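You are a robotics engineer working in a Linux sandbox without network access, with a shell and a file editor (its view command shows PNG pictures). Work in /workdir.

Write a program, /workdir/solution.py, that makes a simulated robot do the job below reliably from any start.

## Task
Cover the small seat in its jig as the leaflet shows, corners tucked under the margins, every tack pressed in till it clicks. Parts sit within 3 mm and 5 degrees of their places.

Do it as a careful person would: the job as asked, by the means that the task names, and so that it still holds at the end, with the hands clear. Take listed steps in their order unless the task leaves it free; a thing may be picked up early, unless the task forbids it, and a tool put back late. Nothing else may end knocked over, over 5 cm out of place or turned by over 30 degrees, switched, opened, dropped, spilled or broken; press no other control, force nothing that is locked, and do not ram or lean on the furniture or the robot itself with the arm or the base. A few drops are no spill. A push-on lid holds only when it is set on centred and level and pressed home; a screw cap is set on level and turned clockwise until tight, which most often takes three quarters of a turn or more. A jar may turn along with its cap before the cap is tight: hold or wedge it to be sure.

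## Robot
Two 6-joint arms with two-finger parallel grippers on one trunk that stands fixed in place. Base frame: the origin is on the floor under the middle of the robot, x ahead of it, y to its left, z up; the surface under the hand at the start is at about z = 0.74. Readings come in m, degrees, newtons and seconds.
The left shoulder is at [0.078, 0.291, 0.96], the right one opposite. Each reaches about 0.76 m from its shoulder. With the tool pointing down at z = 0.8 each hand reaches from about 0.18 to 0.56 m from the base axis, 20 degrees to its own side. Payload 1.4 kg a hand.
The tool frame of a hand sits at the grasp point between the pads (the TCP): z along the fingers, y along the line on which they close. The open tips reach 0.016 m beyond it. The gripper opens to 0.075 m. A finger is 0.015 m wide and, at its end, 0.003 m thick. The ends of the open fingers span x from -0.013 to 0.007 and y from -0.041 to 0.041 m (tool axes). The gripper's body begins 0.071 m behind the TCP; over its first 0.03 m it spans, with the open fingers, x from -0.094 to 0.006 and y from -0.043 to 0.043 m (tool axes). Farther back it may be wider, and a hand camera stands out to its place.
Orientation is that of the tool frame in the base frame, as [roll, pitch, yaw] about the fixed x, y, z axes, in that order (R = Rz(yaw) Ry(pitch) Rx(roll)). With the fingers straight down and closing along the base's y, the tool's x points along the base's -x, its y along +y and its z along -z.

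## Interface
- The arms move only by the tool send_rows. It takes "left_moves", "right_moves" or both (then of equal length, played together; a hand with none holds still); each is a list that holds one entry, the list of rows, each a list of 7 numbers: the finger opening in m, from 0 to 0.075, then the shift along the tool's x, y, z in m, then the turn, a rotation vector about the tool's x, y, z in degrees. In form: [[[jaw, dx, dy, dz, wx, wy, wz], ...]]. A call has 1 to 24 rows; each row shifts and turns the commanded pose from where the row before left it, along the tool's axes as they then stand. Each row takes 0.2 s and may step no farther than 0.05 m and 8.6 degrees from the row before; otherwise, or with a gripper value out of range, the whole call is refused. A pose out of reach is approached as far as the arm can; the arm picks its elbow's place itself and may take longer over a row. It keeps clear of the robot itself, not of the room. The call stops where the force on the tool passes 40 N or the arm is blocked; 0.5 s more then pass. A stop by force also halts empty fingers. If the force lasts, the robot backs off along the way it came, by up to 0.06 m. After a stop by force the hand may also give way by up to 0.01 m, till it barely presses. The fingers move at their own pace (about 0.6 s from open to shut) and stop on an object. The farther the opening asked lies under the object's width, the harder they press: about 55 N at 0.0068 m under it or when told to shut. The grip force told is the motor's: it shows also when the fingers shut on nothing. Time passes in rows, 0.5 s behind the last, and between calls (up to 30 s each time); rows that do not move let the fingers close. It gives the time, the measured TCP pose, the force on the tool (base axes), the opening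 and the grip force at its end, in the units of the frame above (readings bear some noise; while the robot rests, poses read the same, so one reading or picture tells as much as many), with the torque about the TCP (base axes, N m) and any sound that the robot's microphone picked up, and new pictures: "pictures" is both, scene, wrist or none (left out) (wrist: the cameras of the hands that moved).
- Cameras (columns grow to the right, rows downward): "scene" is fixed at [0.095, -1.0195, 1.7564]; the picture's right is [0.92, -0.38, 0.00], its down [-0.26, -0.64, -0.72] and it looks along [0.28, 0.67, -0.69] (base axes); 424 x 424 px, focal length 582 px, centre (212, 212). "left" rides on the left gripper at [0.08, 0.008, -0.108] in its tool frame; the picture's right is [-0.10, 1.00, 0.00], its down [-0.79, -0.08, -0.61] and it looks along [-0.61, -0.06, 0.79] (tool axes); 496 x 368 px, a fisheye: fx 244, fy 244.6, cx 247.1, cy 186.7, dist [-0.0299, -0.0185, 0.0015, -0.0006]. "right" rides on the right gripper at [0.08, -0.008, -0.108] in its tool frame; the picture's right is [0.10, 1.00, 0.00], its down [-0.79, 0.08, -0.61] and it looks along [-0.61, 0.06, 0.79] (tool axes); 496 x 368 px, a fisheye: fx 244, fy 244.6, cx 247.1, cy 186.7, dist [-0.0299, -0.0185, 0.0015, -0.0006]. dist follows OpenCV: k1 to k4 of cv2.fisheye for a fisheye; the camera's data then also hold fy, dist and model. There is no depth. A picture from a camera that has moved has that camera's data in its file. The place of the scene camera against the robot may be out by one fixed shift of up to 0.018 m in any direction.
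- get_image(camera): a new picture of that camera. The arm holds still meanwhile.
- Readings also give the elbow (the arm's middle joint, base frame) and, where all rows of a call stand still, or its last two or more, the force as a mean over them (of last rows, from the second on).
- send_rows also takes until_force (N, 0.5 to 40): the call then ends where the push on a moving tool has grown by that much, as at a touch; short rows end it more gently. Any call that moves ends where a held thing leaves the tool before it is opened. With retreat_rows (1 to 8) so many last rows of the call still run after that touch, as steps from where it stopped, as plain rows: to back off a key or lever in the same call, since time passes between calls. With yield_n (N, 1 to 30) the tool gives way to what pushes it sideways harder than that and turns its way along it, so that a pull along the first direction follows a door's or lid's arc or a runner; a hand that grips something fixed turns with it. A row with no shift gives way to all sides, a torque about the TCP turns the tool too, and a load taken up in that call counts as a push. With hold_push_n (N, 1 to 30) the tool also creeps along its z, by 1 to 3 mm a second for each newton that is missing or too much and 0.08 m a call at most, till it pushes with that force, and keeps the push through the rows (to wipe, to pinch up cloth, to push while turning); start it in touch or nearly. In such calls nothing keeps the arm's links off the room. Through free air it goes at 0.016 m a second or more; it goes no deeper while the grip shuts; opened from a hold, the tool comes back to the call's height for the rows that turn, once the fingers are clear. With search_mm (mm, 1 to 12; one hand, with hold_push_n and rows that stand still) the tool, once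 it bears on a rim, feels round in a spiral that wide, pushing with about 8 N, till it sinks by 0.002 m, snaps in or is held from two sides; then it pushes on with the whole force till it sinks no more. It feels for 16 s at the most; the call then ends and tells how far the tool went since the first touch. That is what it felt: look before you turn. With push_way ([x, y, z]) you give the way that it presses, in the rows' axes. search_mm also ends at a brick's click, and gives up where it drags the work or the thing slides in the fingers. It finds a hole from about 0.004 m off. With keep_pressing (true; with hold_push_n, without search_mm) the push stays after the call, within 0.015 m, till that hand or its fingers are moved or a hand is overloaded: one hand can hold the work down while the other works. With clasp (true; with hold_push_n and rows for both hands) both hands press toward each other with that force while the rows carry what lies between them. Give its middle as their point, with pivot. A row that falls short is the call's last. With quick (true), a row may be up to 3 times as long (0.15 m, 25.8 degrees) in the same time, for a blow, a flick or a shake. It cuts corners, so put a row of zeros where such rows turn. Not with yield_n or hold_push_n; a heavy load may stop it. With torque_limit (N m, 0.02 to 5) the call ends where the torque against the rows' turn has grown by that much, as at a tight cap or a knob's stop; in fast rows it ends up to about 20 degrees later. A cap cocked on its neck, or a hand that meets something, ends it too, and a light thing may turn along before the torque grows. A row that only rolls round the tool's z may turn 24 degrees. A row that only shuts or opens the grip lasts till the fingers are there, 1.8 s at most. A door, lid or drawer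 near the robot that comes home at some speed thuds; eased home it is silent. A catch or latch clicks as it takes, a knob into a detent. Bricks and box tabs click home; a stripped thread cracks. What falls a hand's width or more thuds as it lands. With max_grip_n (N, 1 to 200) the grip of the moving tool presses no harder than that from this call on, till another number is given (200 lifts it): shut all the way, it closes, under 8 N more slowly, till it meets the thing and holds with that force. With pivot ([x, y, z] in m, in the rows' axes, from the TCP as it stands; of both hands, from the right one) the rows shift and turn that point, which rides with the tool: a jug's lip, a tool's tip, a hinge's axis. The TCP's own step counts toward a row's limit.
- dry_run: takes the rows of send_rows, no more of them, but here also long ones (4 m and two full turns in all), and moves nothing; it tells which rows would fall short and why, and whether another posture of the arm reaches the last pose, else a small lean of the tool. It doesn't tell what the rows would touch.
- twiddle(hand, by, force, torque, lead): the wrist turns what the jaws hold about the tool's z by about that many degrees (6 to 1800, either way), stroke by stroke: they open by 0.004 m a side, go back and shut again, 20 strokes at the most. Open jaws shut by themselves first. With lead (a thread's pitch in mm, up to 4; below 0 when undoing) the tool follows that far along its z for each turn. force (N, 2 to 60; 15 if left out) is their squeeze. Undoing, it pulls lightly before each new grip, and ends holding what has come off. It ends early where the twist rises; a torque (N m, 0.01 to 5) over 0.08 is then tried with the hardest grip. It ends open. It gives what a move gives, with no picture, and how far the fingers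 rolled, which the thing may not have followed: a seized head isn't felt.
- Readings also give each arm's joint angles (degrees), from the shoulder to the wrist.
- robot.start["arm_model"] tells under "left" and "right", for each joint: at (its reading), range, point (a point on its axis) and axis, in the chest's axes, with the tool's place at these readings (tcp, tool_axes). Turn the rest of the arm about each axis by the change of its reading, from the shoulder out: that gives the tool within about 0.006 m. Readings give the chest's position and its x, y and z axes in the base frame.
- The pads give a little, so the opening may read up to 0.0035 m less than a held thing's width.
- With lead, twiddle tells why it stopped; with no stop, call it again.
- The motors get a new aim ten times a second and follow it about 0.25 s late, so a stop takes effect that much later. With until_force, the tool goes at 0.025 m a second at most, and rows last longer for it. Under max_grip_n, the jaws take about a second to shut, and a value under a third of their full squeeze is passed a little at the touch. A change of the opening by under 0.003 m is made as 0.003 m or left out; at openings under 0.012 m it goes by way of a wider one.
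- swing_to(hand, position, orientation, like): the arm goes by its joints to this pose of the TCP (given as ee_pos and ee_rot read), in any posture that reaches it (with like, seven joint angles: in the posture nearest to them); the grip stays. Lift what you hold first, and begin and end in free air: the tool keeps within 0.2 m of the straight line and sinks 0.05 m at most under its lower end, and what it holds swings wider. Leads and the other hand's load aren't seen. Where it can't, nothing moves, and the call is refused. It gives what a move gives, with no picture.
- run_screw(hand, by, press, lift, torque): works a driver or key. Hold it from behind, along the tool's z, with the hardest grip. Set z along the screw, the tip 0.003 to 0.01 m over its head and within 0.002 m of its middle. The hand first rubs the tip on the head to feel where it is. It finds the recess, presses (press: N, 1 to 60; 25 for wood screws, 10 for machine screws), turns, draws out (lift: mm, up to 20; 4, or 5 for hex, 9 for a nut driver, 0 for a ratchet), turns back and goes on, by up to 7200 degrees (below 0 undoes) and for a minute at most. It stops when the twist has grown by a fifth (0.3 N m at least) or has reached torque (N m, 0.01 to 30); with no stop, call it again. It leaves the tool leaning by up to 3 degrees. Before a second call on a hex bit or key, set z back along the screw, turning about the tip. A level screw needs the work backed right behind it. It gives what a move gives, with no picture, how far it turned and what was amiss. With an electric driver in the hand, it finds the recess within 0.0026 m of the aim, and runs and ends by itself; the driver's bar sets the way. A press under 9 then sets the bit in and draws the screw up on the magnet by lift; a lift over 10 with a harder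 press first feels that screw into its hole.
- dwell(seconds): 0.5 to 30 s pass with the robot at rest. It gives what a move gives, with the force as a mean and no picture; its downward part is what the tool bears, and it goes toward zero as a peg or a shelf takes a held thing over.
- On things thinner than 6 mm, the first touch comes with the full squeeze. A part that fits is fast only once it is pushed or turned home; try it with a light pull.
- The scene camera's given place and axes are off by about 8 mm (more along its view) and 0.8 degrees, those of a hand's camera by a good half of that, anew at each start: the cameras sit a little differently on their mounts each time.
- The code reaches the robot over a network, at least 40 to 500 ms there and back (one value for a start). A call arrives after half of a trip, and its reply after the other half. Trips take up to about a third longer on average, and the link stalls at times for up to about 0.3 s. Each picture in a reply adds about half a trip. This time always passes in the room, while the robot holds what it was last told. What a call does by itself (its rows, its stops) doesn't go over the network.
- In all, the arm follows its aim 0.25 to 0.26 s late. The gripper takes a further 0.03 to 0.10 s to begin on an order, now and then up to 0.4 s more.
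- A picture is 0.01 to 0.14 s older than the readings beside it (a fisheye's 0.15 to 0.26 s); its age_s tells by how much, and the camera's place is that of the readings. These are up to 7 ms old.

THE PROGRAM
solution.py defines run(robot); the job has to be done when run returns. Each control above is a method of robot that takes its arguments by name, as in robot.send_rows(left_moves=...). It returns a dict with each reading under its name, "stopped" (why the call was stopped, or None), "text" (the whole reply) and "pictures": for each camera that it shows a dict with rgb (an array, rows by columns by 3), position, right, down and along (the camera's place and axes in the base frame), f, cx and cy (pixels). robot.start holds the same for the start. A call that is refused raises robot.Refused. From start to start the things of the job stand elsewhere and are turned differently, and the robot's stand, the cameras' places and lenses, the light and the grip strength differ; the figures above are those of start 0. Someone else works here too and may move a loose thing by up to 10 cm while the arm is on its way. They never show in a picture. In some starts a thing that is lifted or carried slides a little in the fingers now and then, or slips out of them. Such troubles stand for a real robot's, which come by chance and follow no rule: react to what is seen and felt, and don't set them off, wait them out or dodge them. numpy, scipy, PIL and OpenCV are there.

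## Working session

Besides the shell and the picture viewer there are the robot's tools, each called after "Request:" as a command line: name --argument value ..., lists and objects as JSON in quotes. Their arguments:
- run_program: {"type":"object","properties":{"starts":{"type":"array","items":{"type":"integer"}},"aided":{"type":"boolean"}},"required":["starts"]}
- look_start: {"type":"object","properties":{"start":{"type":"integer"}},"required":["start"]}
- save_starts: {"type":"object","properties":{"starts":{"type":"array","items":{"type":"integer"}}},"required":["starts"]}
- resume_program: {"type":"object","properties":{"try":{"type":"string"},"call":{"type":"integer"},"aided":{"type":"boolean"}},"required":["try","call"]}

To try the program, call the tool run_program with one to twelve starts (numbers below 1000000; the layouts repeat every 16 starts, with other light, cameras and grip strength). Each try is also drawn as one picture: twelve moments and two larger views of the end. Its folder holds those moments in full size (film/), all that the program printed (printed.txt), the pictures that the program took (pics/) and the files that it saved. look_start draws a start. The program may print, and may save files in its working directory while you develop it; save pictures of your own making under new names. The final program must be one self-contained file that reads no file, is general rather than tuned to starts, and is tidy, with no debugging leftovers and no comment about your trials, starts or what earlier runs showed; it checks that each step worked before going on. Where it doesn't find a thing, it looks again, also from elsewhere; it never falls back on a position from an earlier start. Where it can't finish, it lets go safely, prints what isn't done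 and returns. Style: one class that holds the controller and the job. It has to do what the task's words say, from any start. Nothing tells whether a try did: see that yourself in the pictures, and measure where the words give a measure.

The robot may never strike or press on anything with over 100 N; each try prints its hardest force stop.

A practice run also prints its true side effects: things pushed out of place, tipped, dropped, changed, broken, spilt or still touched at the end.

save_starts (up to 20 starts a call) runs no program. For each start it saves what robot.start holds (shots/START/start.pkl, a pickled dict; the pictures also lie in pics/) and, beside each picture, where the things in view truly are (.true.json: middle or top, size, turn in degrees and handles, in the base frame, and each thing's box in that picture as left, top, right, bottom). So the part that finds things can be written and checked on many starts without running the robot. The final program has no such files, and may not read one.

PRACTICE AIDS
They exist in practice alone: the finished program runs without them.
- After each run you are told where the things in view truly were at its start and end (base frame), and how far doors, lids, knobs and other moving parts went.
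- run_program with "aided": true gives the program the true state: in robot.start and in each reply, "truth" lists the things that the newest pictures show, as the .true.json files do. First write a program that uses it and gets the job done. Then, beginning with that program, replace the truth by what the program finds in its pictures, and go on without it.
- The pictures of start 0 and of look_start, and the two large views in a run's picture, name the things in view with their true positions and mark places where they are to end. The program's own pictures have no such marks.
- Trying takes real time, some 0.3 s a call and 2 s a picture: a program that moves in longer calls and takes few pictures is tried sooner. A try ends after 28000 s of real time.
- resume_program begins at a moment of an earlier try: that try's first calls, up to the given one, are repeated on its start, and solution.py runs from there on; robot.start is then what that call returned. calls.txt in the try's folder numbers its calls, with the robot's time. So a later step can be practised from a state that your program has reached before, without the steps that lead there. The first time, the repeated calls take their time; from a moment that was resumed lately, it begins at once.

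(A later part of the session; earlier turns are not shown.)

```bash
cd /workdir && ls && wc -l core.py devx.py && sed -n 1,420p core.py
```

```text
__pycache__
a1.txt
a2.txt
a3.txt
alltacks.pkl
cal1.py
cal2.py
ck.txt
core.py
dbg.py
dev.py
devx.py
jl.py
kin.py
lg.py
mk.py
mont.py
o.sh
old_core1.py
old_core2.py
old_core3.py
old_core4.py
old_core5.py
old_core6.py
old_core7.py
pics
pv.py
reach.py
runs
shots
so.sh
solution.py
start0
t1.py
t10.py
t11.py
t12.py
t13.py
t14.py
t15.py
t16.py
t17.py
t18.py
t19.py
t2.py
t20.py
t21.py
t22.py
t23.py
t24.py
t25.py
t26.py
t27.py
t28.py
t29.py
t3.py
t30.py
t31.py
t32.py
t33.py
t34.py
t35.py
t36.py
t4.py
t5.py
t6.py
t7.py
t8.py
t9.py
tr.sh
v
v37.pkl
vis.py
  1819 core.py
   139 devx.py
  1958 total
from itertools import islice, product, tee
from types import SimpleNamespace as Bag

import cv2
import numpy as np
from scipy.linalg import block_diag, solve_triangular
from scipy.spatial.transform import Rotation

SIDES = ('left', 'right')
JOINTS = [0, 1, 3, 4, 5, 6]
UP = np.array([0., 0., 1.])
TIP = 0.016

# The jig's frame: origin on the mat under the middle of the seat, x away from the robot, z up.
RACK_HOLES = np.array([(-0.145, s * 0.305 + k * 0.045, 0.015) for s in (1, -1) for k in range(-2, 3)])
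PLY_HOLES = np.array([(s * 0.076, k * 0.06, 0.) for s in (1, -1) for k in (-1, 0, 1)]
                     + [(s * 0.03, k * 0.101, 0.) for s in (1, -1) for k in (1, -1)])

FINGER_HOLES = np.array([(0., 0.029, 0.), (0., -0.029, 0.)])
FINGER_HOLE_RADIUS, EYELET_RADIUS, EYELET_OUT, FLAP_LENGTH = 0.016, 0.0057, 0.0205, 0.035
LEANS = [(0, 0, 0)] + [(0, k, 0) for k in (-21, -14, -7, 7, 14, 21)] + [(k, 0, 0) for k in (-16, -8, 8, 16)]
SLAB_CORNERS = np.array([(i * 0.094, k * 0.119, 0.) for i in (1, -1) for k in (1, -1)])
CIRCLE = np.array([(np.cos(a), np.sin(a)) for a in np.arange(32) * np.pi / 16])
TABLE, TABLE_EDGE, TABLE_END, MAT_FRONT, MAT_BACK, MAT_SIDE = -0.012, -0.236, -0.495, -0.21, 0.15, 0.44
FIXTURES = [(TABLE_EDGE, 1, TABLE_END, 1, -1, TABLE), (MAT_FRONT, MAT_BACK, -MAT_SIDE, MAT_SIDE, -1, 0),
            (-0.157, -0.133, 0.1925, 0.4175, -1, 0.015), (-0.157, -0.133, -0.4175, -0.1925, -1, 0.015),
            (0.16, 1, -0.22, 0.22, -1, 0.06), (0.185, 1, -0.22, 0.22, -1, 0.14), (0.22, 1, -0.22, 0.22, -1, 0.32)]
MAT_COLOUR = np.array([74., 90., 78.], np.float32)
HEAD_RADIUS, HEAD_HALF, PIN_RADIUS, PIN_END = 0.008, 0.004, 0.0018, 0.018
GRIP_WIDTHS = {'head': 0.015, 'pin': 0.0028, 'ends': 0.021}
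STEEP, CARRY, RIM, TACK_TOP = 33, 0.098, 0.046, 0.058
TACK_GROUNDS = [(-0.14, 0.09), (-0.14, 0.27), (-0.14, 0.44), (0.02, 0.42), (0.02, 0.22), (0., 0.04), (-0.1, 0.57)]
SURVEY = [(-0.05, 0.3, 0.13, 0, 5), (-0.12, 0.3, 0.09, 0, 0), (-0.11, 0.28, 0.1, 60, 10), (-0.11, 0.3, 0.1, -70, 5),
          (-0.03, 0.305, 0.1, 0, 25), (-0.13, 0.22, 0.09, -20, -15), (-0.1, 0.16, 0.14, -50, 10),
          (-0.08, 0.08, 0.16, -35, 25), (-0.03, 0.04, 0.14, -25, 38)]
PITCHES = (0, 15, -15, 30, -30, 40, 47)
FEELERS = 0.001 * np.array([(0, 0), (2.5, 0), (-2.5, 0), (0, 2.5), (0, -2.5), (5, 0), (-5, 0)])
RUN_UPS = 0.001 * np.array([(9, 0), (12, -2), (15, 2), (19, -3), (24, 0)])
BATTENS = [(x - 0.008, x + 0.008, y - 0.11, y + 0.11, -1, 0.008) for x in (-0.035, 0.085) for y in (0.305, -0.305)]
FINGERTIP = np.array([0.005, 0., 0.0165])

# A finger's outline in the tool's axes: x, z and its thickness there.
FINGER = np.array([(0.006, -0.051, 0.023), (0.006, -0.03, 0.014), (0.006, -0.015, 0.008), (0.006, -0.006, 0.006),
                   (0.006, 0., 0.0045), (0.006, 0.005, 0.0037), (0.006, 0.01, 0.003), (0.006, 0.0145, 0.0025),
                   (0.002, 0.0165, 0.0025), (-0.004, 0.0165, 0.0025), (-0.009, 0.014, 0.0025), (-0.013, 0.011, 0.003),
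                   (-0.018, 0.007, 0.0035), (-0.024, 0.002, 0.0045), (-0.033, -0.005, 0.006), (-0.048, -0.017, 0.009),
                   (-0.07, -0.034, 0.016), (-0.092, -0.051, 0.023)])
SHUT_FINGERS = np.vstack([np.linspace(a, b, 6)[:, [0, 2, 1]] * [1, side, 1] for a, b in zip(FINGER, FINGER[1:])
                          for side in (1, -1)])
# Balls (x, y, z, radius) that cover the rest of the hand: the rail, the motor, the wrist and the camera.
HAND = np.array([(x, y, -0.08, 0.02) for x in (-0.012, -0.044, -0.078) for y in (-0.032, 0, 0.032)]
                + [(-0.044, 0, -0.125, 0.036), (-0.044, 0, -0.19, 0.055), (0.086, 0, -0.117, 0.012)]
                + [(x, 0, -0.12, 0.008) for x in (0.01, 0.035, 0.06)])

# An arm's errors: joint zeros, camera shift and turn, base shift and tilt, sag, link lengths, play, lens.
ZERO, SHIFT, TURN, BASE, TILT, SAG, LINK, PLAY, LENS = (
    slice(a, b) for a, b in zip((0, 6, 9, 12, 15, 17, 21, 23, 26), (6, 9, 12, 15, 17, 21, 23, 26, 29)))
ARM_PRIOR = np.r_[np.zeros(17), np.radians([0.03, 0.1, 0.8, 0.8]), 0, 0, np.radians([0.11, 0.04, 0.04]), 0, 0.5, 0.5]
ARM_SPREAD = np.r_[np.radians([2, 1, 1, 1.5, 1.5, 4]), 0.005, 0.003, 0.006, np.radians([0.4] * 3), [0.015] * 3,
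                   np.radians([1, 1]), np.radians([0.08, 0.12, 0.4, 1]), 0.001, 0.001, np.radians([0.05] * 3),
                   0.002, 0.4, 0.4]
QUIVER = np.radians([1.8, 2.4, 1.2])
SLACK = np.radians([0.06, 0.04, 0.05, 0.1, 0.08, 0.08])


def unit(v):
    v = np.asarray(v, float)
    return v / np.linalg.norm(v, axis=-1, keepdims=True)


def skew(v):
    return np.array([[0, -v[2], v[1]], [v[2], 0, -v[0]], [-v[1], v[0], 0]])


def turn(v):
    """The rotation matrix of a rotation vector."""
    return cv2.Rodrigues(np.asarray(v, float))[0]


def rotvec(rot):
    return Rotation.from_matrix(rot).as_rotvec()


def squared(rot):
    u, _, v = np.linalg.svd(rot)
    return u @ v


def about_z(degrees):
    return turn(UP * np.radians(degrees))


def wrap(degrees):
    return (degrees + 180) % 360 - 180


def bearing(v):
    return np.degrees(np.arctan2(v[1], v[0]))


def attitude(yaw=0., pitch=0., roll=0.):
    """A tool that faces along yaw, its fingers swung forward by pitch and to the right by roll."""
    return (about_z(yaw) @ turn([-np.radians(roll), 0, 0]) @ turn([0, -np.radians(pitch), 0])
            @ np.diag([-1., 1., -1.]))


def forward(arm, q):
    """Tool place and axes, joint points and joint axes at the joint angles q (radians)."""
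    rot, shift, points, axes = np.eye(3), np.zeros(3), [], []
    for point, axis, angle in zip(arm.points, arm.axes, q - arm.q0):
        points.append(rot @ point + shift)
        axes.append(rot @ axis)
        rot = rot @ turn(axis * angle)
        shift = points[-1] - rot @ point
    return rot @ arm.tcp + shift, rot @ arm.tool, np.array(points), np.array(axes)


def inverse(arm, pos, rot, q):
    """Joint angles near q for a tool pose, or None."""
    last = np.inf
    for _ in range(40):
        p, r, points, axes = forward(arm, q)
        miss = np.r_[pos - p, 0.2 * rotvec(rot @ r.T)]
        size = np.linalg.norm(miss)
        if size < 2e-5:
            return q
        if abs(last - size) < 1e-5:
            break
        last = size
        jac = np.vstack([np.cross(axes, p - points).T, 0.2 * axes.T])
        step = np.linalg.solve(jac.T @ jac + 1e-6 * np.eye(6), jac.T @ miss)
        q = np.clip(q + step * min(1, 0.5 / np.abs(step).max()), arm.low, arm.high)
    return None


def weight_torques(rot, points, axes):
    """About what the arm's own weight puts on joints two to five."""
    masses = [((points[1] + points[2]) / 2, 1.3), ((points[2] + points[3]) / 2, 1.0), (points[3], 0.4),
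              (points[4], 0.4), (points[5] + 0.03 * rot[:, 2], 0.7)]
    torques = []
    for j in range(1, 5):
        lever = sum(mass * (place - points[j]) for place, mass in masses[j - 1:])
        torques.append(9.81 * (axes[j, 1] * lever[0] - axes[j, 0] * lever[1]))
    return np.array(torques)


def to_pixels(lens, points):
    """Pixels of points that are given in the camera's axes."""
    r = np.hypot(points[..., 0], points[..., 1]) + 1e-12
    angle = np.arctan2(r, points[..., 2])
    if lens.dist is None:
        bent = np.tan(np.minimum(angle, 1.5))
    else:
        bent = angle * np.polyval(np.r_[lens.dist[::-1], 1], np.minimum(angle, 1.6) ** 2)
    return points[..., :2] * (bent / r)[..., None] * lens.focal + lens.centre


def to_rays(lens, pixels):
    m = (np.asarray(pixels, float) - lens.centre) / lens.focal
    bent = np.linalg.norm(m, axis=-1) + 1e-12
    angle = np.arctan(bent)
    if lens.dist is not None:
        for _ in range(8):
            angle = bent / np.polyval(np.r_[lens.dist[::-1], 1], angle ** 2)
    return np.concatenate([m * (np.sin(angle) / bent)[..., None], np.cos(angle)[..., None]], -1)


def project(view, points):
    return to_pixels(view.lens, (np.asarray(points, float) - view.pos) @ view.rot)


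def on_level(view, pixels, z):
    rays = to_rays(view.lens, pixels) @ view.rot.T
    return view.pos + rays * ((z - view.pos[2]) / np.minimum(rays[..., 2], -1e-6))[..., None]


def sample(image, pixels):
    flat = np.asarray(pixels, np.float32).reshape(-1, 2)
    grid = np.resize(flat, (-(-len(flat) // 1024), 1024, 2))
    values = cv2.remap(image, grid, None, cv2.INTER_LINEAR)
    return values.reshape(-1, *image.shape[2:])[:len(flat)].reshape(*np.shape(pixels)[:-1], *image.shape[2:])


def wood_holes(rgb):
    """Middles of the small dark spots that have wood all round."""
    red = rgb[..., 0]
    ground = cv2.blur(cv2.morphologyEx(rgb, cv2.MORPH_CLOSE, cv2.getStructuringElement(cv2.MORPH_ELLIPSE, (17, 17))),
                      (5, 5))
    woody = (ground[..., 0] > 1.1 * ground[..., 1]) & (ground[..., 1] > 1.15 * ground[..., 2]) & (ground[..., 0] > 40)
    count, labels, boxes, _ = cv2.connectedComponentsWithStats(((red < 0.7 * ground[..., 0]) & woody).astype(np.uint8))
    found = []
    for i in range(1, count):
        x, y, w, h, area = boxes[i]
        if area < 3 or max(w, h) > 18 or min(x, y, red.shape[1] - x - w, red.shape[0] - y - h) < 4:
            continue
        window = np.s_[y - 3:y + h + 3, x - 3:x + w + 3]
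        spot = (labels[window] == i).astype(np.uint8)
        inner = cv2.dilate(spot, np.ones((3, 3)))
        ring = rgb[window][cv2.dilate(spot, np.ones((5, 5))) > inner]
        level = np.median(ring[:, 0]) + 1e-6
        wood = (ring[:, 0] > 1.08 * ring[:, 1]) & (ring[:, 1] > 1.12 * ring[:, 2])
        weight = np.clip(0.92 - red[window] / level, 0, 0.45) * inner
        if wood.mean() > 0.95 and ring[:, 0].min() > 0.7 * level and weight.sum() > 1:
            rows, columns = np.mgrid[window]
            found.append([(weight * columns).sum() / weight.sum(), (weight * rows).sum() / weight.sum()])
    return np.array(found).reshape(-1, 2)


def match_pattern(pattern, seen, turns, reach, tolerance):
    """Lay a flat pattern on seen points: (score, pairs, turn, shift) of the best fit."""
    best = (0, [], 0, np.zeros(2))
    middle = pattern.mean(0)
    for angle in turns if len(seen) else ():
        turned = (pattern - middle) @ about_z(angle)[:2, :2].T + middle
        offsets = seen[None] - turned[:, None]
        shifts = offsets.reshape(-1, 2)
        shifts = shifts[np.linalg.norm(shifts, axis=1) < reach]
        if not len(shifts):
            continue
        gaps = np.linalg.norm(offsets[None] - shifts[:, None, None], axis=-1)
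        scores = np.clip(1 - (gaps.min(2) / tolerance) ** 2, 0, 1).sum(1) - 0.3 * np.linalg.norm(shifts, axis=1) / reach
        k = scores.argmax()
        if scores[k] > best[0]:
            pairs = [(i, row.argmin()) for i, row in enumerate(gaps[k]) if row.min() < tolerance]
            best = (scores[k], pairs, angle, shifts[k])
    return best


def ramp(values, low, high):
    return np.clip((values - low) / (high - low), 0, 1)


def looks_like(stuff, rgb):
    """From 0 to 1, how well colours fit foam, ply or linen."""
    red, green, blue = np.moveaxis(np.log(rgb + 4), -1, 0)
    if stuff == 'foam':
        return ramp(green - blue, 0.15, 0.25) * ramp(np.abs(red - green), 0.17, 0.12) * ramp(green, 3.9, 4.3)
    if stuff == 'ply':
        return ramp(red - blue, 0.36, 0.5) * ramp(red - green, 0.1, 0.17) * ramp(red, 3.7, 4.1)
    return ramp(np.abs(red - blue), 0.42, 0.3) * ramp(red - green, -0.12, -0.07) * ramp(green, 3.7, 4.1)


def ring_map(view, centre, axes, radius, reach, stuff):
    """Places in a plane round a centre, and how much each looks like the middle of a round opening in some stuff."""
    size = int(8 * reach / radius) + 1
    places = centre + np.mgrid[-size - 10:size + 11, -size - 10:size + 11].transpose(1, 2, 0) @ axes * radius / 8
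    pixels = project(view, places)
    rgb, free = sample(view.rgb, pixels), sample(view.free, pixels)
    colour, weight = np.log(rgb + 10), looks_like(stuff, rgb) * free
    total = 0
    for way in CIRCLE:
        inner, outer = (np.s_[i:i + 2 * size + 1, k:k + 2 * size + 1]
                        for i, k in (10 + np.round(r * way).astype(int) for r in (6.3, 9.9)))
        total += weight[outer] * free[inner] * np.tanh(np.linalg.norm(colour[outer] - colour[inner], axis=-1) / 0.35)
    return places[10:-10, 10:-10].reshape(-1, 3), cv2.blur(total / len(CIRCLE), (2, 2)).ravel()


def ring_middle(view, centre, axes, radius):
    """The exact middle of a round edge and the share of it that shows."""
    radii = radius * np.linspace(0.6, 1.4, 33)
    middles = (radii[1:] + radii[:-1]) / 2
    for width in (0.3, 0.2, 0.2):
        pixels = project(view, centre + radii[:, None, None] * (CIRCLE @ axes))
        rgb = sample(view.rgb, pixels)
        slopes = np.linalg.norm(np.diff(rgb, axis=0), axis=-1) * np.exp(-((middles / radius - 1) / width) ** 2 / 2)[:, None]
        edges = middles @ slopes ** 4 / ((slopes ** 4).sum(0) + 1e-9) - radius
        shows = sample(view.free, pixels[8:-8]).all(0) & (slopes.sum(0) > 0.1 * np.linalg.norm(rgb[-1], axis=-1))
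        weights, design = 1. * shows, np.c_[CIRCLE, np.ones(len(CIRCLE))]
        for _ in range(4):
            fit = np.linalg.solve((design.T * weights) @ design + np.diag([0.01, 0.01, 3]), (design.T * weights) @ edges)
            weights = shows / (1 + ((edges - design @ fit) / 0.0005) ** 2)
        centre = centre + fit[:2] @ axes
    return centre, weights.mean()


def outline_fit(view, slab, pos, rot):
    """Correct a slab's pose by its outline in a picture; None if too little of the outline fits."""
    stuff = looks_like(slab.name, cv2.GaussianBlur(view.rgb, (0, 0), 0.7)).astype(np.float32)
    sides = [(way, half, length) for way, half, length in zip(np.eye(3)[:2], slab.half, slab.half[::-1] - 0.03)]
    outward = np.array([sign * way for way, _, _ in sides for sign in (1, -1) for _ in range(15)])
    edges = np.array([sign * half * way + along * np.cross(UP, way) for way, half, length in sides for sign in (1, -1)
                      for along in np.linspace(-length, length, 15)])
    fit = np.zeros(6)
    for reach in (40, 30, 18, 10, 6, 6):
        spread = np.array([0.004, 1e-5, 0.001, 1e-4, 0.1, 1e-4] if reach > 10 else [0.004, 0.001, 0.002, 0.005, 0.1, 0.01])
        middle, axes = pos + fit[:3], turn(fit[3:]) @ rot
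        faced = ((axes.T @ (view.pos - middle) - edges) * outward).sum(1) > 0
        points = middle + (edges - np.outer(faced, slab.thickness * UP)) @ axes.T
        pixels = project(view, points)
        slopes = np.stack([project(view, points + step) - pixels for step in 1e-6 * np.eye(3)], -1) / 1e-6
        normals = unit(np.einsum('nij,nj->ni', slopes, np.cross(UP, outward) @ axes.T))[:, ::-1] * [1, -1]
        normals *= np.sign(((pixels - project(view, middle)) * normals).sum(1))[:, None]
        steps = np.arange(-reach - 3, reach + 3.1, 0.5)
        lines = pixels[:, None] + steps[:, None] * normals[:, None]
        values, free = sample(stuff, lines), sample(view.free, lines)
        falls = (values[:, :-8] - values[:, 8:]) * free[:, :-8] * free[:, 8:]
        falls = cv2.blur(falls, (7, 1)) * (1 - 0.3 * np.abs(steps[4:-4]) / reach)
        pulls = np.einsum('ni,nij->nj', normals, slopes)
        jac = np.c_[pulls, np.cross(points - middle, pulls)]
        miss, step = steps[4:-4][falls.argmax(1)], np.zeros(6)
        for blur in (reach, reach / 3, reach / 6):
            weights = (falls.max(1) > 0.4) / (1 + ((miss - jac @ step) / blur) ** 2) ** 2
            normal = (jac.T * weights) @ jac + np.diag(spread ** -2.)
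            step = np.linalg.solve(normal, (jac.T * weights) @ miss - fit / spread ** 2)
        fit += step
    return (pos + fit[:3], turn(fit[3:]) @ rot) if weights.sum() > 15 else None


def hand_balls(jaw):
    """The hand as balls (x, y, z, radius) in the tool's axes."""
    x, z, thickness = FINGER.T
    return np.vstack([np.c_[x, side * (jaw / 2 + part * thickness), z, 0 * z] for side in (1, -1) for part in (0, 1)]
                     + [HAND])


def slab_hold(pitch, roll, depth):
    """The tool's pose over the middle of a slab's top that has the fingertips in the middle of its holes."""
    rot = attitude(0, pitch, roll)
    outline = FINGER[:, :2] @ rot[:, ::2].T
    rim = outline[:, 2].min() + depth
    lowest = outline[:, 2].argmin()
    ends = [[np.interp(rim, half[:, 2], half[:, k]) for k in range(3)] for half in (outline[lowest:], outline[lowest::-1])]
    return -np.mean(ends, 0), rot


def bounds(points, margin):
    """The box under and round some points."""
    low, high = np.min(points, 0) - margin, np.max(points, 0) + margin
    return low[0], high[0], low[1], high[1], -1, high[2]


def box_gaps(points, boxes):
    """Distances from points to boxes (x, x, y, y, z, z); below zero inside."""
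    outside = np.maximum(boxes[:, 0::2] - points[:, None], points[:, None] - boxes[:, 1::2])
    return np.linalg.norm(np.maximum(outside, 0), axis=-1) + np.minimum(outside.max(-1), 0)


def tack_gaps(points, tack):
    along = (points - tack.head) @ tack.axis
    across = np.linalg.norm(points - tack.head - along[:, None] * tack.axis, axis=1)
    outside = np.c_[np.abs(along) - HEAD_HALF, across - HEAD_RADIUS]
    head = np.linalg.norm(np.maximum(outside, 0), axis=1) + np.minimum(outside.max(1), 0)
    return np.minimum(head, np.hypot(along - np.clip(along, 0, PIN_END - PIN_RADIUS), across) - PIN_RADIUS)


def tack_extent(axis, way):
    """How far a tack reaches from the middle of its head along a direction."""
    share = axis @ way
    return max(HEAD_HALF * abs(share) + HEAD_RADIUS * np.sqrt(max(1 - share ** 2, 0)), PIN_END * share)


def finger_extent(rot, way):
    """How far the fingers reach from the tool's point along a direction."""
    return (FINGER[:, :2] @ (way @ rot)[::2]).max()


def tack_axis(yaw, rise):
    yaw, rise = np.radians(yaw), np.radians(rise)
    return np.stack([np.cos(yaw) * np.cos(rise), np.sin(yaw) * np.cos(rise), np.sin(rise) + 0 * yaw], -1)


def lay_pitches(held):
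    """The pitches of the hand at which a held tack lies about level, the best first."""
    rises = {pitch: np.degrees(np.arcsin((attitude(0, pitch) @ held.axis)[2])) for pitch in PITCHES}
    return sorted((pitch for pitch in PITCHES if -15 < rises[pitch] < 22), key=lambda pitch: abs(rises[pitch]) // 5)


def tack_match(patch, heads, axes):
    """How much of a patch each tack pose (the head's middle, the way of the pin) explains; about 1 at best."""
    offsets = heads - patch.eye
    scale = (patch.distance / (offsets @ patch.ray))[:, None]
    spots = (patch.grid[None] - (offsets @ patch.plane.T * scale)[:, None]) / scale[..., None]
    flat = axes @ patch.plane.T + 1e-9
    side_on, facing = np.linalg.norm(flat, axis=1)[:, None], -(axes @ patch.ray)[:, None]
    flat = flat / side_on
    along = spots[..., 0] * flat[:, :1] + spots[..., 1] * flat[:, 1:]
    across = np.abs(spots[..., 1] * flat[:, :1] - spots[..., 0] * flat[:, 1:])
    bulge = np.abs(facing) * np.sqrt(np.maximum(HEAD_RADIUS ** 2 - across ** 2, 0))
    head = ramp(np.maximum(across - HEAD_RADIUS, np.abs(along) - HEAD_HALF * side_on - bulge), 0.0007, -0.0007)
    nearest = np.clip(along, HEAD_HALF * side_on, (PIN_END - PIN_RADIUS) * side_on)
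    pin = ramp(np.hypot(along - nearest, across) - PIN_RADIUS, 0.0007, -0.0007)
    pin = pin * (1 - head * (facing < 0))
    return (head * (1 - pin)) @ patch.head + pin @ patch.pin


def make_flap(name, pivot, inward, half):
    """A piece of linen that turns about a level line: upright at 0 degrees, folded in at 90."""
    pivot, inward = np.array(pivot, float), unit(inward)
    axis = np.cross(UP, inward)
    holes = np.flatnonzero((PLY_HOLES - pivot) @ inward < 0.021)
    eyelets = np.outer(PLY_HOLES[holes] @ axis, axis) + EYELET_OUT * UP
    return Bag(name=name, pivot=pivot, inward=inward, axis=axis, half=half, holes=holes, eyelets=eyelets, part=None,
               tries=0)


class Trouble(Exception):
    """A step that didn't work."""


class SeatCoverer:
    def __init__(self, robot):
        self.robot = robot
        self.reply = robot.start
        self.arms = {side: self.make_arm(side, k) for k, side in enumerate(SIDES)}
        self.origin, self.heading = np.array([0.5, 0., 0.752]), np.eye(3)
        self.prior, spread = np.tile(ARM_PRIOR, 2), np.tile(ARM_SPREAD, 2)
        self.fit = self.prior.copy()
        self.covariance, self.sureness = np.diag(spread ** 2), np.diag(spread ** -2.)
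        self.sightings, self.tacks, self.phantoms, self.fixtures, self.active = [], [], [], [], None
        self.holes, self.misses = ['empty'] * len(PLY_HOLES), np.zeros(len(PLY_HOLES))
        self.boxes = {'anything': (-0.25, 1, -1, 1, -1, 0.12)}
        self.foam = Bag(name='foam', part=None, home=np.array([0.025, 0.305, 0.038]), floor=0.004, seated=0.034, thickness=0.03,
                        half=np.array([0.091, 0.1175]), depth=0.014, squeeze=12, drop=0.016,
                        halfway=np.array([0.007, 0.272, 0.008]))
        self.ply = Bag(name='ply', part=None, home=np.array([0.025, -0.305, 0.017]), floor=0.034, seated=0.043, thickness=0.009,
                       half=np.array([0.0935, 0.119]), depth=0.012, squeeze=35, drop=0.,
                       halfway=np.array([0.007, -0.272, 0.008]), covered=False)
        self.corners = [make_flap(f'{x} {y} corner', (i * 0.085, k * 0.11, 0.044), (-i, -k, 0), 0.01)
                        for x, i in (('back', 1), ('front', -1)) for y, k in (('left', 1), ('right', -1))]
        self.margins = [make_flap('back margin', (0.0965, 0, 0.046), (-1, 0, 0), 0.095),
```

```bash
cd /workdir && sed -n 420,800p core.py
```

```text
        self.margins = [make_flap('back margin', (0.0965, 0, 0.046), (-1, 0, 0), 0.095),
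                        make_flap('left margin', (0, 0.1215, 0.046), (0, -1, 0), 0.07),
                        make_flap('right margin', (0, -0.1215, 0.046), (0, 1, 0), 0.07),
                        make_flap('front margin', (-0.0965, 0, 0.046), (1, 0, 0), 0.095)]
        self.take(robot.start)
        for arm in self.arms.values():
            arm.aim = arm.now.pos, arm.now.rot

    # ---------------------------------------------------------------- the arms and their errors

    def make_arm(self, side, index):
        start = self.robot.start
        model, picture = start['arm_model'][side], start['pictures'][side]
        chest, axes = np.array(start['chest position']), np.array(start['chest axes']).T
        limits = np.radians(model['range'])[JOINTS]
        arm = Bag(side=side, params=slice(index * len(ARM_PRIOR), (index + 1) * len(ARM_PRIOR)),
                  q0=np.radians(model['at'])[JOINTS], low=limits[:, 0] + 0.03, high=limits[:, 1] - 0.03,
                  points=np.array(model['point'])[JOINTS] @ axes.T + chest,
                  axes=unit(np.array(model['axis'])[JOINTS] @ axes.T), tcp=axes @ model['tcp'] + chest,
                  tool=squared(axes @ np.array(model['tool_axes']).T), now=None, slack=np.zeros(6), slack_at=None,
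                  jaw=min(0.075, start[side + '_width']), mat=MAT_COLOUR, held=None)
        arm.low[2] = np.radians(21)
        rot = Rotation.from_euler('xyz', start[side + '_ee_rot'], degrees=True).as_matrix()
        arm.camera_pos = rot.T @ (picture['position'] - np.array(start[side + '_ee_pos']))
        arm.camera_rot = rot.T @ squared(np.array([picture[k] for k in ('right', 'down', 'along')]).T)
        arm.lens = Bag(focal=np.array([picture['f'], picture['fy']]), centre=np.array([picture['cx'], picture['cy']]),
                       dist=np.array(picture['dist']))
        return arm

    def take(self, reply):
        """Keep the readings of a reply. A snap or a pop comes from the tack nearest to the working hand."""
        self.reply = reply
        for side, arm in self.arms.items():
            q = np.radians(reply[side + '_joint angles'])[JOINTS]
            lag = np.zeros(6) if arm.now is None else np.clip(arm.now.lag + (q - arm.now.q) / np.radians(0.15), -1, 1)
            arm.now = Bag(q=q, lag=lag, pos=np.array(reply[side + '_ee_pos']),
                          rot=Rotation.from_euler('xyz', reply[side + '_ee_rot'], degrees=True).as_matrix())
            arm.width = reply[side + '_width']
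        heard = str(reply.get('heard'))
        if self.ply.covered and ('snap' in heard or 'pop' in heard):
            nearest = np.linalg.norm((PLY_HOLES - self.tool(self.active)[0])[:, :2], axis=1).argmin()
            self.holes[nearest] = 'home' if heard.rfind('snap') > heard.rfind('pop') else 'standing'

    def true_tool(self, arm, reading, slack=0.):
        """Where the tool really is in the jig's frame at a reading, and how that depends on the arm's errors."""
        x = self.fit[arm.params]
        p0, r0, points, axes = forward(arm, reading.q)
        torques = weight_torques(r0, points, axes)
        errors = x[ZERO] + slack
        errors[1:5] += x[SAG] * torques
        errors[[0, 4, 5]] -= x[PLAY] * reading.lag[[0, 4, 5]]
        p1, r1, points, axes = forward(arm, reading.q + errors)
        links = unit(points[2:4] - points[1:3])
        frame = self.heading.T @ turn(np.r_[x[TILT], 0])
        foot = self.heading.T @ (points[0] - self.origin) + x[BASE]
        pos = foot + frame @ (p1 + reading.pos - p0 + x[LINK] @ links - points[0])
        rot = frame @ r1 @ r0.T @ reading.rot
        points, axes = foot + (points - points[0]) @ frame.T, axes @ frame.T
        joints = np.vstack([np.cross(axes, pos - points).T, axes.T])
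        jac = np.zeros((6, len(x)))
        jac[:, ZERO], jac[:, SAG] = joints, joints[:, 1:5] * torques
        jac[:, PLAY] = -joints[:, [0, 4, 5]] * reading.lag[[0, 4, 5]]
        jac[:3, BASE], jac[:3, LINK] = np.eye(3), frame @ links.T
        jac[:3, TILT], jac[3:, TILT] = np.cross(self.heading[:2], pos - foot).T, self.heading[:2].T
        return pos, rot, jac

    def slack_near(self, arm, q):
        """The joints' play as last seen; it counts only near that posture."""
        if arm.slack_at is None:
            return np.zeros(6)
        return arm.slack * np.exp(-np.sum((q - arm.slack_at) ** 2) / 0.3 ** 2)

    def tool(self, arm):
        return self.true_tool(arm, arm.now, self.slack_near(arm, arm.now.q))[:2]

    def posture(self, arm, pos, rot, near=None):
        """The reading at which the tool really has this pose, or None if it is out of reach."""
        want_pos, want_rot = self.origin + self.heading @ pos, self.heading @ rot
        if near is None:
            wrist = want_pos - 0.2 * want_rot[:, 2] - 0.044 * want_rot[:, 0] - arm.points[0]
            swing = np.radians(bearing(wrist))
            roll = np.radians(wrap(bearing([want_rot[1, 1], -want_rot[0, 1]]) - bearing(wrist)))
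            sign = np.sign(arm.axes[0, 2])
            q = np.clip([sign * swing, 0.6, 1.4, 0.9, 1.57, -sign * roll], arm.low, arm.high)
            near = Bag(q=q, lag=arm.now.lag)
            near.pos, near.rot = forward(arm, q)[:2]
        wide = Bag(**{**vars(arm), 'low': arm.low - 0.1, 'high': arm.high + 0.1})
        for _ in range(3):
            p, r, _ = self.true_tool(arm, near, self.slack_near(arm, near.q))
            goal_pos = near.pos + self.heading @ (pos - p)
            goal_rot = self.heading @ rot @ r.T @ self.heading.T @ near.rot
            q = inverse(wide, goal_pos, goal_rot, near.q)
            if q is None:
                return None
            near = Bag(q=q, lag=arm.now.lag, pos=goal_pos, rot=goal_rot)
        return near if np.all(q > arm.low) and np.all(q < arm.high) else None

    def goal(self, arm, pos, rot):
        goal = None if pos is None else self.posture(arm, pos, rot)
        if goal is None:
            raise Trouble(f'a place is out of the {arm.side} arm\'s reach')
        return goal

    def note(self, *what):
        pass

    # ---------------------------------------------------------------- seeing

    def place_view(self, view, slack=0.):
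        """Give a hand camera's picture its true place and lens; returns how the place depends on the errors."""
        arm = self.arms[view.side]
        x = self.fit[arm.params]
        view.tool_pos, view.tool_rot, jac = self.true_tool(arm, view.reading, slack)
        lever = view.tool_rot @ (arm.camera_pos + x[SHIFT])
        view.pos, view.rot = view.tool_pos + lever, view.tool_rot @ turn(x[TURN]) @ arm.camera_rot
        view.lens = Bag(focal=arm.lens.focal * (1 + x[LENS][0]), centre=arm.lens.centre + x[LENS][1:],
                        dist=arm.lens.dist)
        jac[:3] -= skew(lever) @ jac[3:]
        jac[:3, SHIFT] = jac[3:, TURN] = view.tool_rot
        return jac

    def make_view(self, arm, picture):
        axes = squared(np.array([picture[k] for k in ('right', 'down', 'along')]).T)
        reading = Bag(**{**vars(arm.now), 'rot': axes @ arm.camera_rot.T})
        view = Bag(side=arm.side, reading=reading, rgb=picture['rgb'].astype(np.float32), width=arm.width, marks=[])
        self.place_view(view, self.slack_near(arm, reading.q))
        view.free = self.hand_mask(view)
        return view

    def new_part(self, pose, spread):
        """Add the unknown pose (x, y, z, turns about x, y, z) of a thing to the fit; returns where it is kept."""
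        self.prior, self.fit = np.r_[self.prior, pose], np.r_[self.fit, pose]
        self.covariance = block_diag(self.covariance, np.diag(np.square(spread)))
        self.sureness = block_diag(self.sureness, np.diag(1 / np.square(spread)))
        return slice(len(self.fit) - 6, len(self.fit))

    def loosen(self):
        """Allow for the jig, and the ply in it, having been shoved a little since the last picture."""
        ways = np.zeros((len(self.fit), 5))
        for arm in self.arms.values():
            foot = self.heading.T @ (arm.points[0] - self.origin)
            ways[arm.params][BASE, :3] = np.c_[0.0012 * np.eye(3)[:, :2], 0.002 * np.cross(UP, foot)]
            ways[arm.params][ZERO.start, 2] = 0.002 * arm.axes[0, 2]
        if self.ply.part and self.ply.covered:
            ways[self.ply.part][:2, 3:] = 0.0004 * np.eye(2)
        self.covariance = self.covariance + ways @ ways.T
        self.prior, self.sureness, self.sightings = self.fit.copy(), np.linalg.inv(self.covariance), []

    def set_flap(self, flap, angle, doubt):
        edges = [FLAP_LENGTH * turn(np.radians(angle + k * doubt) * flap.axis) @ UP for k in (-1.4, 1.4)]
        self.boxes[flap.name] = bounds([flap.pivot + side * flap.half * flap.axis + edge
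                                        for side in (1, -1) for edge in edges + [0]], 0.001)
        if len(flap.eyelets):
            flap.part = self.new_part(np.r_[flap.pivot, np.radians(angle) * flap.axis],
                                      np.r_[[0.0002 + 0.00006 * doubt] * 2, 0.0002,
                                            np.radians(doubt) * np.abs(flap.axis) + 1e-4])

    def set_slab(self, slab, pos, rot, spread):
        slab.part = self.new_part(np.r_[pos, rotvec(rot)], spread)
        self.boxes[slab.name] = bounds(self.on_part(slab.part, SLAB_CORNERS), 0)

    def on_part(self, part, points):
        if part is None:
            return np.array(points, float)
        return self.fit[part][:3] + np.asarray(points, float) @ turn(self.fit[part][3:]).T

    def mark_model(self, view, marks):
        """Where marks (part, point) should show, how that depends on the fit, and on the joints' play."""
        arm = self.arms[view.side]
        place = self.place_view(view)
        points = np.array([view.tool_pos + view.tool_rot @ mark[1] if mark[0] == 'hand' else self.on_part(*mark[:2])
                           for mark in marks])
        pixels = project(view, points)
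        slopes = np.stack([project(view, points + step) - pixels for step in 1e-6 * np.eye(3)], -1) / 1e-6
        jac = np.zeros((len(marks), 2, len(self.fit)))
        for row, slope, point, pixel, mark in zip(jac, slopes, points, pixels, marks):
            own = np.hstack([-slope, slope @ skew(point - view.pos)]) @ place
            own[:, LENS] = np.c_[pixel - view.lens.centre, np.eye(2)]
            if mark[0] == 'hand':
                own[:, ZERO] = own[:, BASE.start:LENS.start] = 0
            row[:, arm.params] = own
            if isinstance(mark[0], slice):
                row[:, mark[0]] = np.hstack([slope, -slope @ skew(point - self.fit[mark[0]][:3])])
        jac = jac.reshape(-1, len(self.fit))
        return pixels.ravel(), jac, jac[:, arm.params][:, ZERO] * SLACK

    def weigh(self, view):
        """Turn a picture's marks (part, point, pixel, blur) into their share of the normal equations."""
        pixels, jac, play = self.mark_model(view, view.marks)
        miss = np.concatenate([mark[2] for mark in view.marks]) - pixels
        noise = np.diag(np.repeat([mark[3] for mark in view.marks], 2) ** 2) + play @ play.T
        root = np.linalg.cholesky(noise)
        view.rows = solve_triangular(root, jac, lower=True)
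        view.values = solve_triangular(root, miss + jac @ self.fit, lower=True)
        view.slack = SLACK * (play.T @ np.linalg.solve(noise, miss))

    def refit(self, views):
        for view in views:
            self.weigh(view)
        normal, right = self.sureness.copy(), np.zeros(len(self.fit))
        for view in self.sightings:
            n = view.rows.shape[1]
            normal[:n, :n] += view.rows.T @ view.rows
            right[:n] += view.rows.T @ (view.values - view.rows @ self.prior[:n])
        self.covariance = np.linalg.inv(normal)
        self.fit = self.prior + self.covariance @ right

    def learn(self, view, marks):
        """Refine the fit by the marks seen in a picture, leaving out those that don't agree with the rest."""
        marks = list(marks)
        while marks:
            pixels, jac, play = self.mark_model(view, marks)
            miss = np.concatenate([mark[2] for mark in marks]) - pixels
            doubt = jac @ self.covariance @ jac.T
            noise = np.diag(np.repeat([mark[3] for mark in marks], 2) ** 2 + 1e-3 * np.diag(doubt)) + play @ play.T
            sureness = np.linalg.inv(doubt + 2 * noise)
            odd = np.abs(sureness @ miss / np.sqrt(np.diag(sureness))).reshape(-1, 2).max(1)
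            if odd.max() < 4:
                break
            marks.pop(odd.argmax())
        arm, view.marks = self.arms[view.side], marks
        if marks:
            sighting = Bag(side=view.side, reading=view.reading, marks=marks)
            self.sightings.append(sighting)
            own = [other for other in self.sightings if other.side == view.side]
            for _ in range(3):
                self.refit(own if len(own) < 16 else [sighting])
            self.weigh(sighting)
            arm.slack, arm.slack_at = sighting.slack, view.reading.q
        self.place_view(view, self.slack_near(arm, view.reading.q))
        return len(marks)

    def doubts(self, view, part, points, normal):
        """How far from its place in a plane each point may show; infinite where it is out of sight."""
        pixels, jac, play = self.mark_model(view, [(part, point) for point in points])
        blur = np.sqrt((((jac @ self.covariance) * jac).sum(1) + (play ** 2).sum(1)).reshape(-1, 2).max(1))
        rays = self.on_part(part, points) - view.pos
        grain = (rays ** 2).sum(1) / (np.abs(rays @ normal) + 1e-6) / view.lens.focal[0]
        shows = sample(view.free, pixels.reshape(-1, 2)) * (np.abs(unit(rays) @ normal) > 0.3)
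        return np.where(shows, (3 * blur + 1) * grain, np.inf), grain

    def hole_marks(self, view, holes, part, points):
        """Pair the holes seen in a picture with the drilled holes of a part."""
        places = self.on_part(part, points)
        reach = min(self.doubts(view, part, points, UP)[0].min() + 0.002, 0.022)
        seen = on_level(view, holes, places[:, 2].mean())[:, :2]
        _, pairs, _, _ = match_pattern(places[:, :2], seen, np.arange(-8, 9, 2) if reach > 0.008 else [0], reach, 0.004)
        return [(part, points[i], holes[k], 0.15) for i, k in pairs if len(pairs) >= (1 if reach < 0.008 else 3)]

    def ring_marks(self, view, part, points, axes, radius, stuff):
        """Find the round openings of a part in a picture."""
        axes = axes @ turn(self.fit[part][3:]).T
        marks = []
        for point, reach, grain in zip(points, *self.doubts(view, part, points, np.cross(*axes))):
            if reach < 9 * radius and radius > 2.5 * grain:
                places, scores = ring_map(view, self.on_part(part, point), axes, radius, min(reach, 0.018), stuff)
                middle, share = ring_middle(view, places[scores.argmax()], axes, radius)
                if scores.max() > 0.55 and share > 0.65:
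                    marks.append((part, point, project(view, middle), 0.3 / share ** 2))
        return marks

    def find_marks(self, view):
        holes = wood_holes(view.rgb)
        marks = self.tip_marks(view)
        for rack in (RACK_HOLES[:5], RACK_HOLES[5:]):
            marks += self.hole_marks(view, holes, None, rack)
        if self.ply.part and not self.ply.covered:
            marks += self.hole_marks(view, holes, self.ply.part, PLY_HOLES)
        for slab in (self.foam, self.ply):
            if slab.part:
                marks += self.ring_marks(view, slab.part, FINGER_HOLES, np.eye(3)[:2], FINGER_HOLE_RADIUS, slab.name)
        for flap in self.margins:
            empty = [eyelet for eyelet, hole in zip(flap.eyelets, flap.holes) if self.holes[hole] == 'empty']
            if flap.part and empty:
                facing = np.sign((view.pos - flap.pivot) @ turn(self.fit[flap.part][3:]) @ flap.inward)
                marks += self.ring_marks(view, flap.part, empty + 0.001 * facing * flap.inward,
                                         np.array([flap.axis, UP]), EYELET_RADIUS, 'linen')
        return marks

    def look(self, arm):
        """Take a picture and refine the fit by all that is known in it."""
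        view = self.picture(arm)
        self.learn(view, self.find_marks(view))
        return view

    def tip_marks(self, view):
        """The hand's own fingertips, where they stand against something bright."""
        marks = []
        for side in (1, -1) if view.width > 0.04 else ():
            point = FINGERTIP + [0, side * (view.width / 2 + 0.0013), 0]
            tip, base = project(view, view.tool_pos + np.array([point, point - [0.004, 0, 0.01]]) @ view.tool_rot.T)
            way = unit(base - tip)
            along, across = np.mgrid[-26:26:0.25, -20:20:0.25]
            pixels = tip + along[..., None] * way + across[..., None] * [way[1], -way[0]]
            red = sample(view.rgb[..., 0], pixels)
            bright, dark = np.median(red[:24]), np.percentile(red[-40:], 12)
            _, labels, boxes, _ = cv2.connectedComponentsWithStats((red < (bright + dark) / 2).astype(np.uint8))
            finger = labels == np.bincount(labels[-8:].ravel(), minlength=2)[1:].argmax() + 1
            if bright < 1.9 * dark or not finger.any() or finger[:24].any():
                continue
            end = along[finger].min()
            if 15 < (finger & (along < end + 6)).sum() / 16 < 45:
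                marks.append(('hand', point, pixels[finger & (along < end + 2)].mean(0) - way, 0.5))
        return marks

    def hand_mask(self, view):
        """The pixels that the arm's own hand leaves free."""
        free = np.zeros(view.rgb.shape[:2], np.uint8)
        cv2.circle(free, tuple(int(v) for v in view.lens.centre), 255, 1, -1)
        x, z, thickness = FINGER.T
        for side in (1, -1):
            edges = [np.c_[x, side * (view.width / 2 + y), z] for y in (0 * x - 0.0005, thickness + 0.0005)]
            for k in range(len(FINGER) // 2 - 1):
                slab = np.vstack([edge[[k, k + 1, -k - 1, -k - 2]] for edge in edges])
                pixels = project(view, view.tool_pos + slab @ view.tool_rot.T)
                cv2.fillConvexPoly(free, cv2.convexHull(pixels.round().astype(np.int32)), 0)
            root = view.tool_pos + view.tool_rot @ [0.004, side * (view.width / 2 + 0.018), -0.052]
            cv2.circle(free, tuple(int(v) for v in project(view, root)), 26, 0, -1)
        free[int(view.lens.centre[1]) + 65:, 100:395] = 0
        return cv2.erode(free, np.ones((3, 3)))

    def tint(self, view):
        """Work out, pixel by pixel, what looks like a tack's head and what like its pin."""
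        if hasattr(view, 'head'):
            return
        rgb = cv2.GaussianBlur(view.rgb, (0, 0), 0.7)
        red, green, blue = rgb[::3, ::3].reshape(-1, 3).T
        mat = (green > 1.08 * red) & (green > 1.03 * blue) & (green > 35) & (blue > 0.85 * red)
        arm = self.arms[view.side]
        if mat.sum() > 1500:
            arm.mat = np.median(np.c_[red, green, blue][mat], 0)
        red, green, blue = (rgb * MAT_COLOUR / arm.mat + 3).transpose(2, 0, 1)
        plain = ramp(np.log(red / np.maximum(green, blue)), -0.15, -0.03)
        wood = ramp(np.log(red / blue), 0.36, 0.5) * ramp(red, 35, 55)
        pale = ramp(blue - cv2.morphologyEx(blue, cv2.MORPH_OPEN, np.ones((9, 9))), 12, 50)
        view.head = plain * (1 - wood) * ramp(green, 125, 100)
        view.pin = pale * (1 - wood)
        rows, columns = np.mgrid[:rgb.shape[0]:4, :rgb.shape[1]:4]
        x, y, _ = np.moveaxis(on_level(view, np.stack([columns, rows], -1) + 1.5, TABLE), -1, 0)
        inside = np.clip(np.minimum(x - TABLE_EDGE, y - TABLE_END), -1, 1).astype(np.float32)
        view.on_table = cv2.resize(inside, rgb.shape[1::-1]) > 0.002

    def patch(self, view, point):
        """The surroundings of a point as the camera faces them, weighted for tack_match."""
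        self.tint(view)
        ray = unit(point - view.pos)
        across = unit(np.cross(ray, view.rot[:, 1]))
        patch = Bag(eye=view.pos, ray=ray, distance=np.linalg.norm(point - view.pos),
                    plane=np.array([across, np.cross(ray, across)]))
        grid = np.mgrid[-0.024:0.0241:0.001, -0.024:0.0241:0.001].reshape(2, -1).T
        patch.grid = grid[np.linalg.norm(grid, axis=1) < 0.024]
        pixels = project(view, point + patch.grid @ patch.plane)
        head, pin, free, on_table = (sample(layer.astype(np.float32), pixels)
                                     for layer in (view.head, view.pin, view.free, view.on_table))
        patch.head = free * np.minimum(2 * head - 1, on_table) / 180
        patch.pin = free * (2 * pin + 0.9 * head - 0.7) / 120
        patch.seen = free[np.linalg.norm(patch.grid, axis=1) < 0.01].mean()
        return patch

    def spot_tacks(self, view):
        """The pixels at the middles of blobs that may be the heads of tacks."""
        self.tint(view)
        blobs = ((view.head > 0.5) & view.on_table & (view.free > 0)).astype(np.uint8)
        blobs = cv2.morphologyEx(blobs, cv2.MORPH_OPEN, cv2.getStructuringElement(cv2.MORPH_ELLIPSE, (4, 4)))
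        _, _, boxes, middles = cv2.connectedComponentsWithStats(blobs)
        found = []
        for box, middle in zip(boxes[1:], middles[1:]):
            place = on_level(view, middle - 0.5, 0.004)
            size = np.linalg.norm(place - view.pos) / view.lens.focal[0]
            if size < 0.0014 and 3e-5 < box[4] * size ** 2 < 5e-4 and max(box[2:4]) * size < 0.035:
                found.append(middle - 0.5)
        return found

    def ground_under(self, point):
        """The height of what a tack would rest on at a place."""
        boxes = np.array(self.fixtures + [self.boxes['seat']])
        over = (boxes[:, 0:4:2] < point[:2]).all(1) & (boxes[:, 1:4:2] > point[:2]).all(1)
        return boxes[over, 5].max(initial=TABLE)

    def fit_tack(self, view, pixel, like=None):
        """The tack at a pixel that best explains a picture: lying, upside down or standing in a rack."""
```

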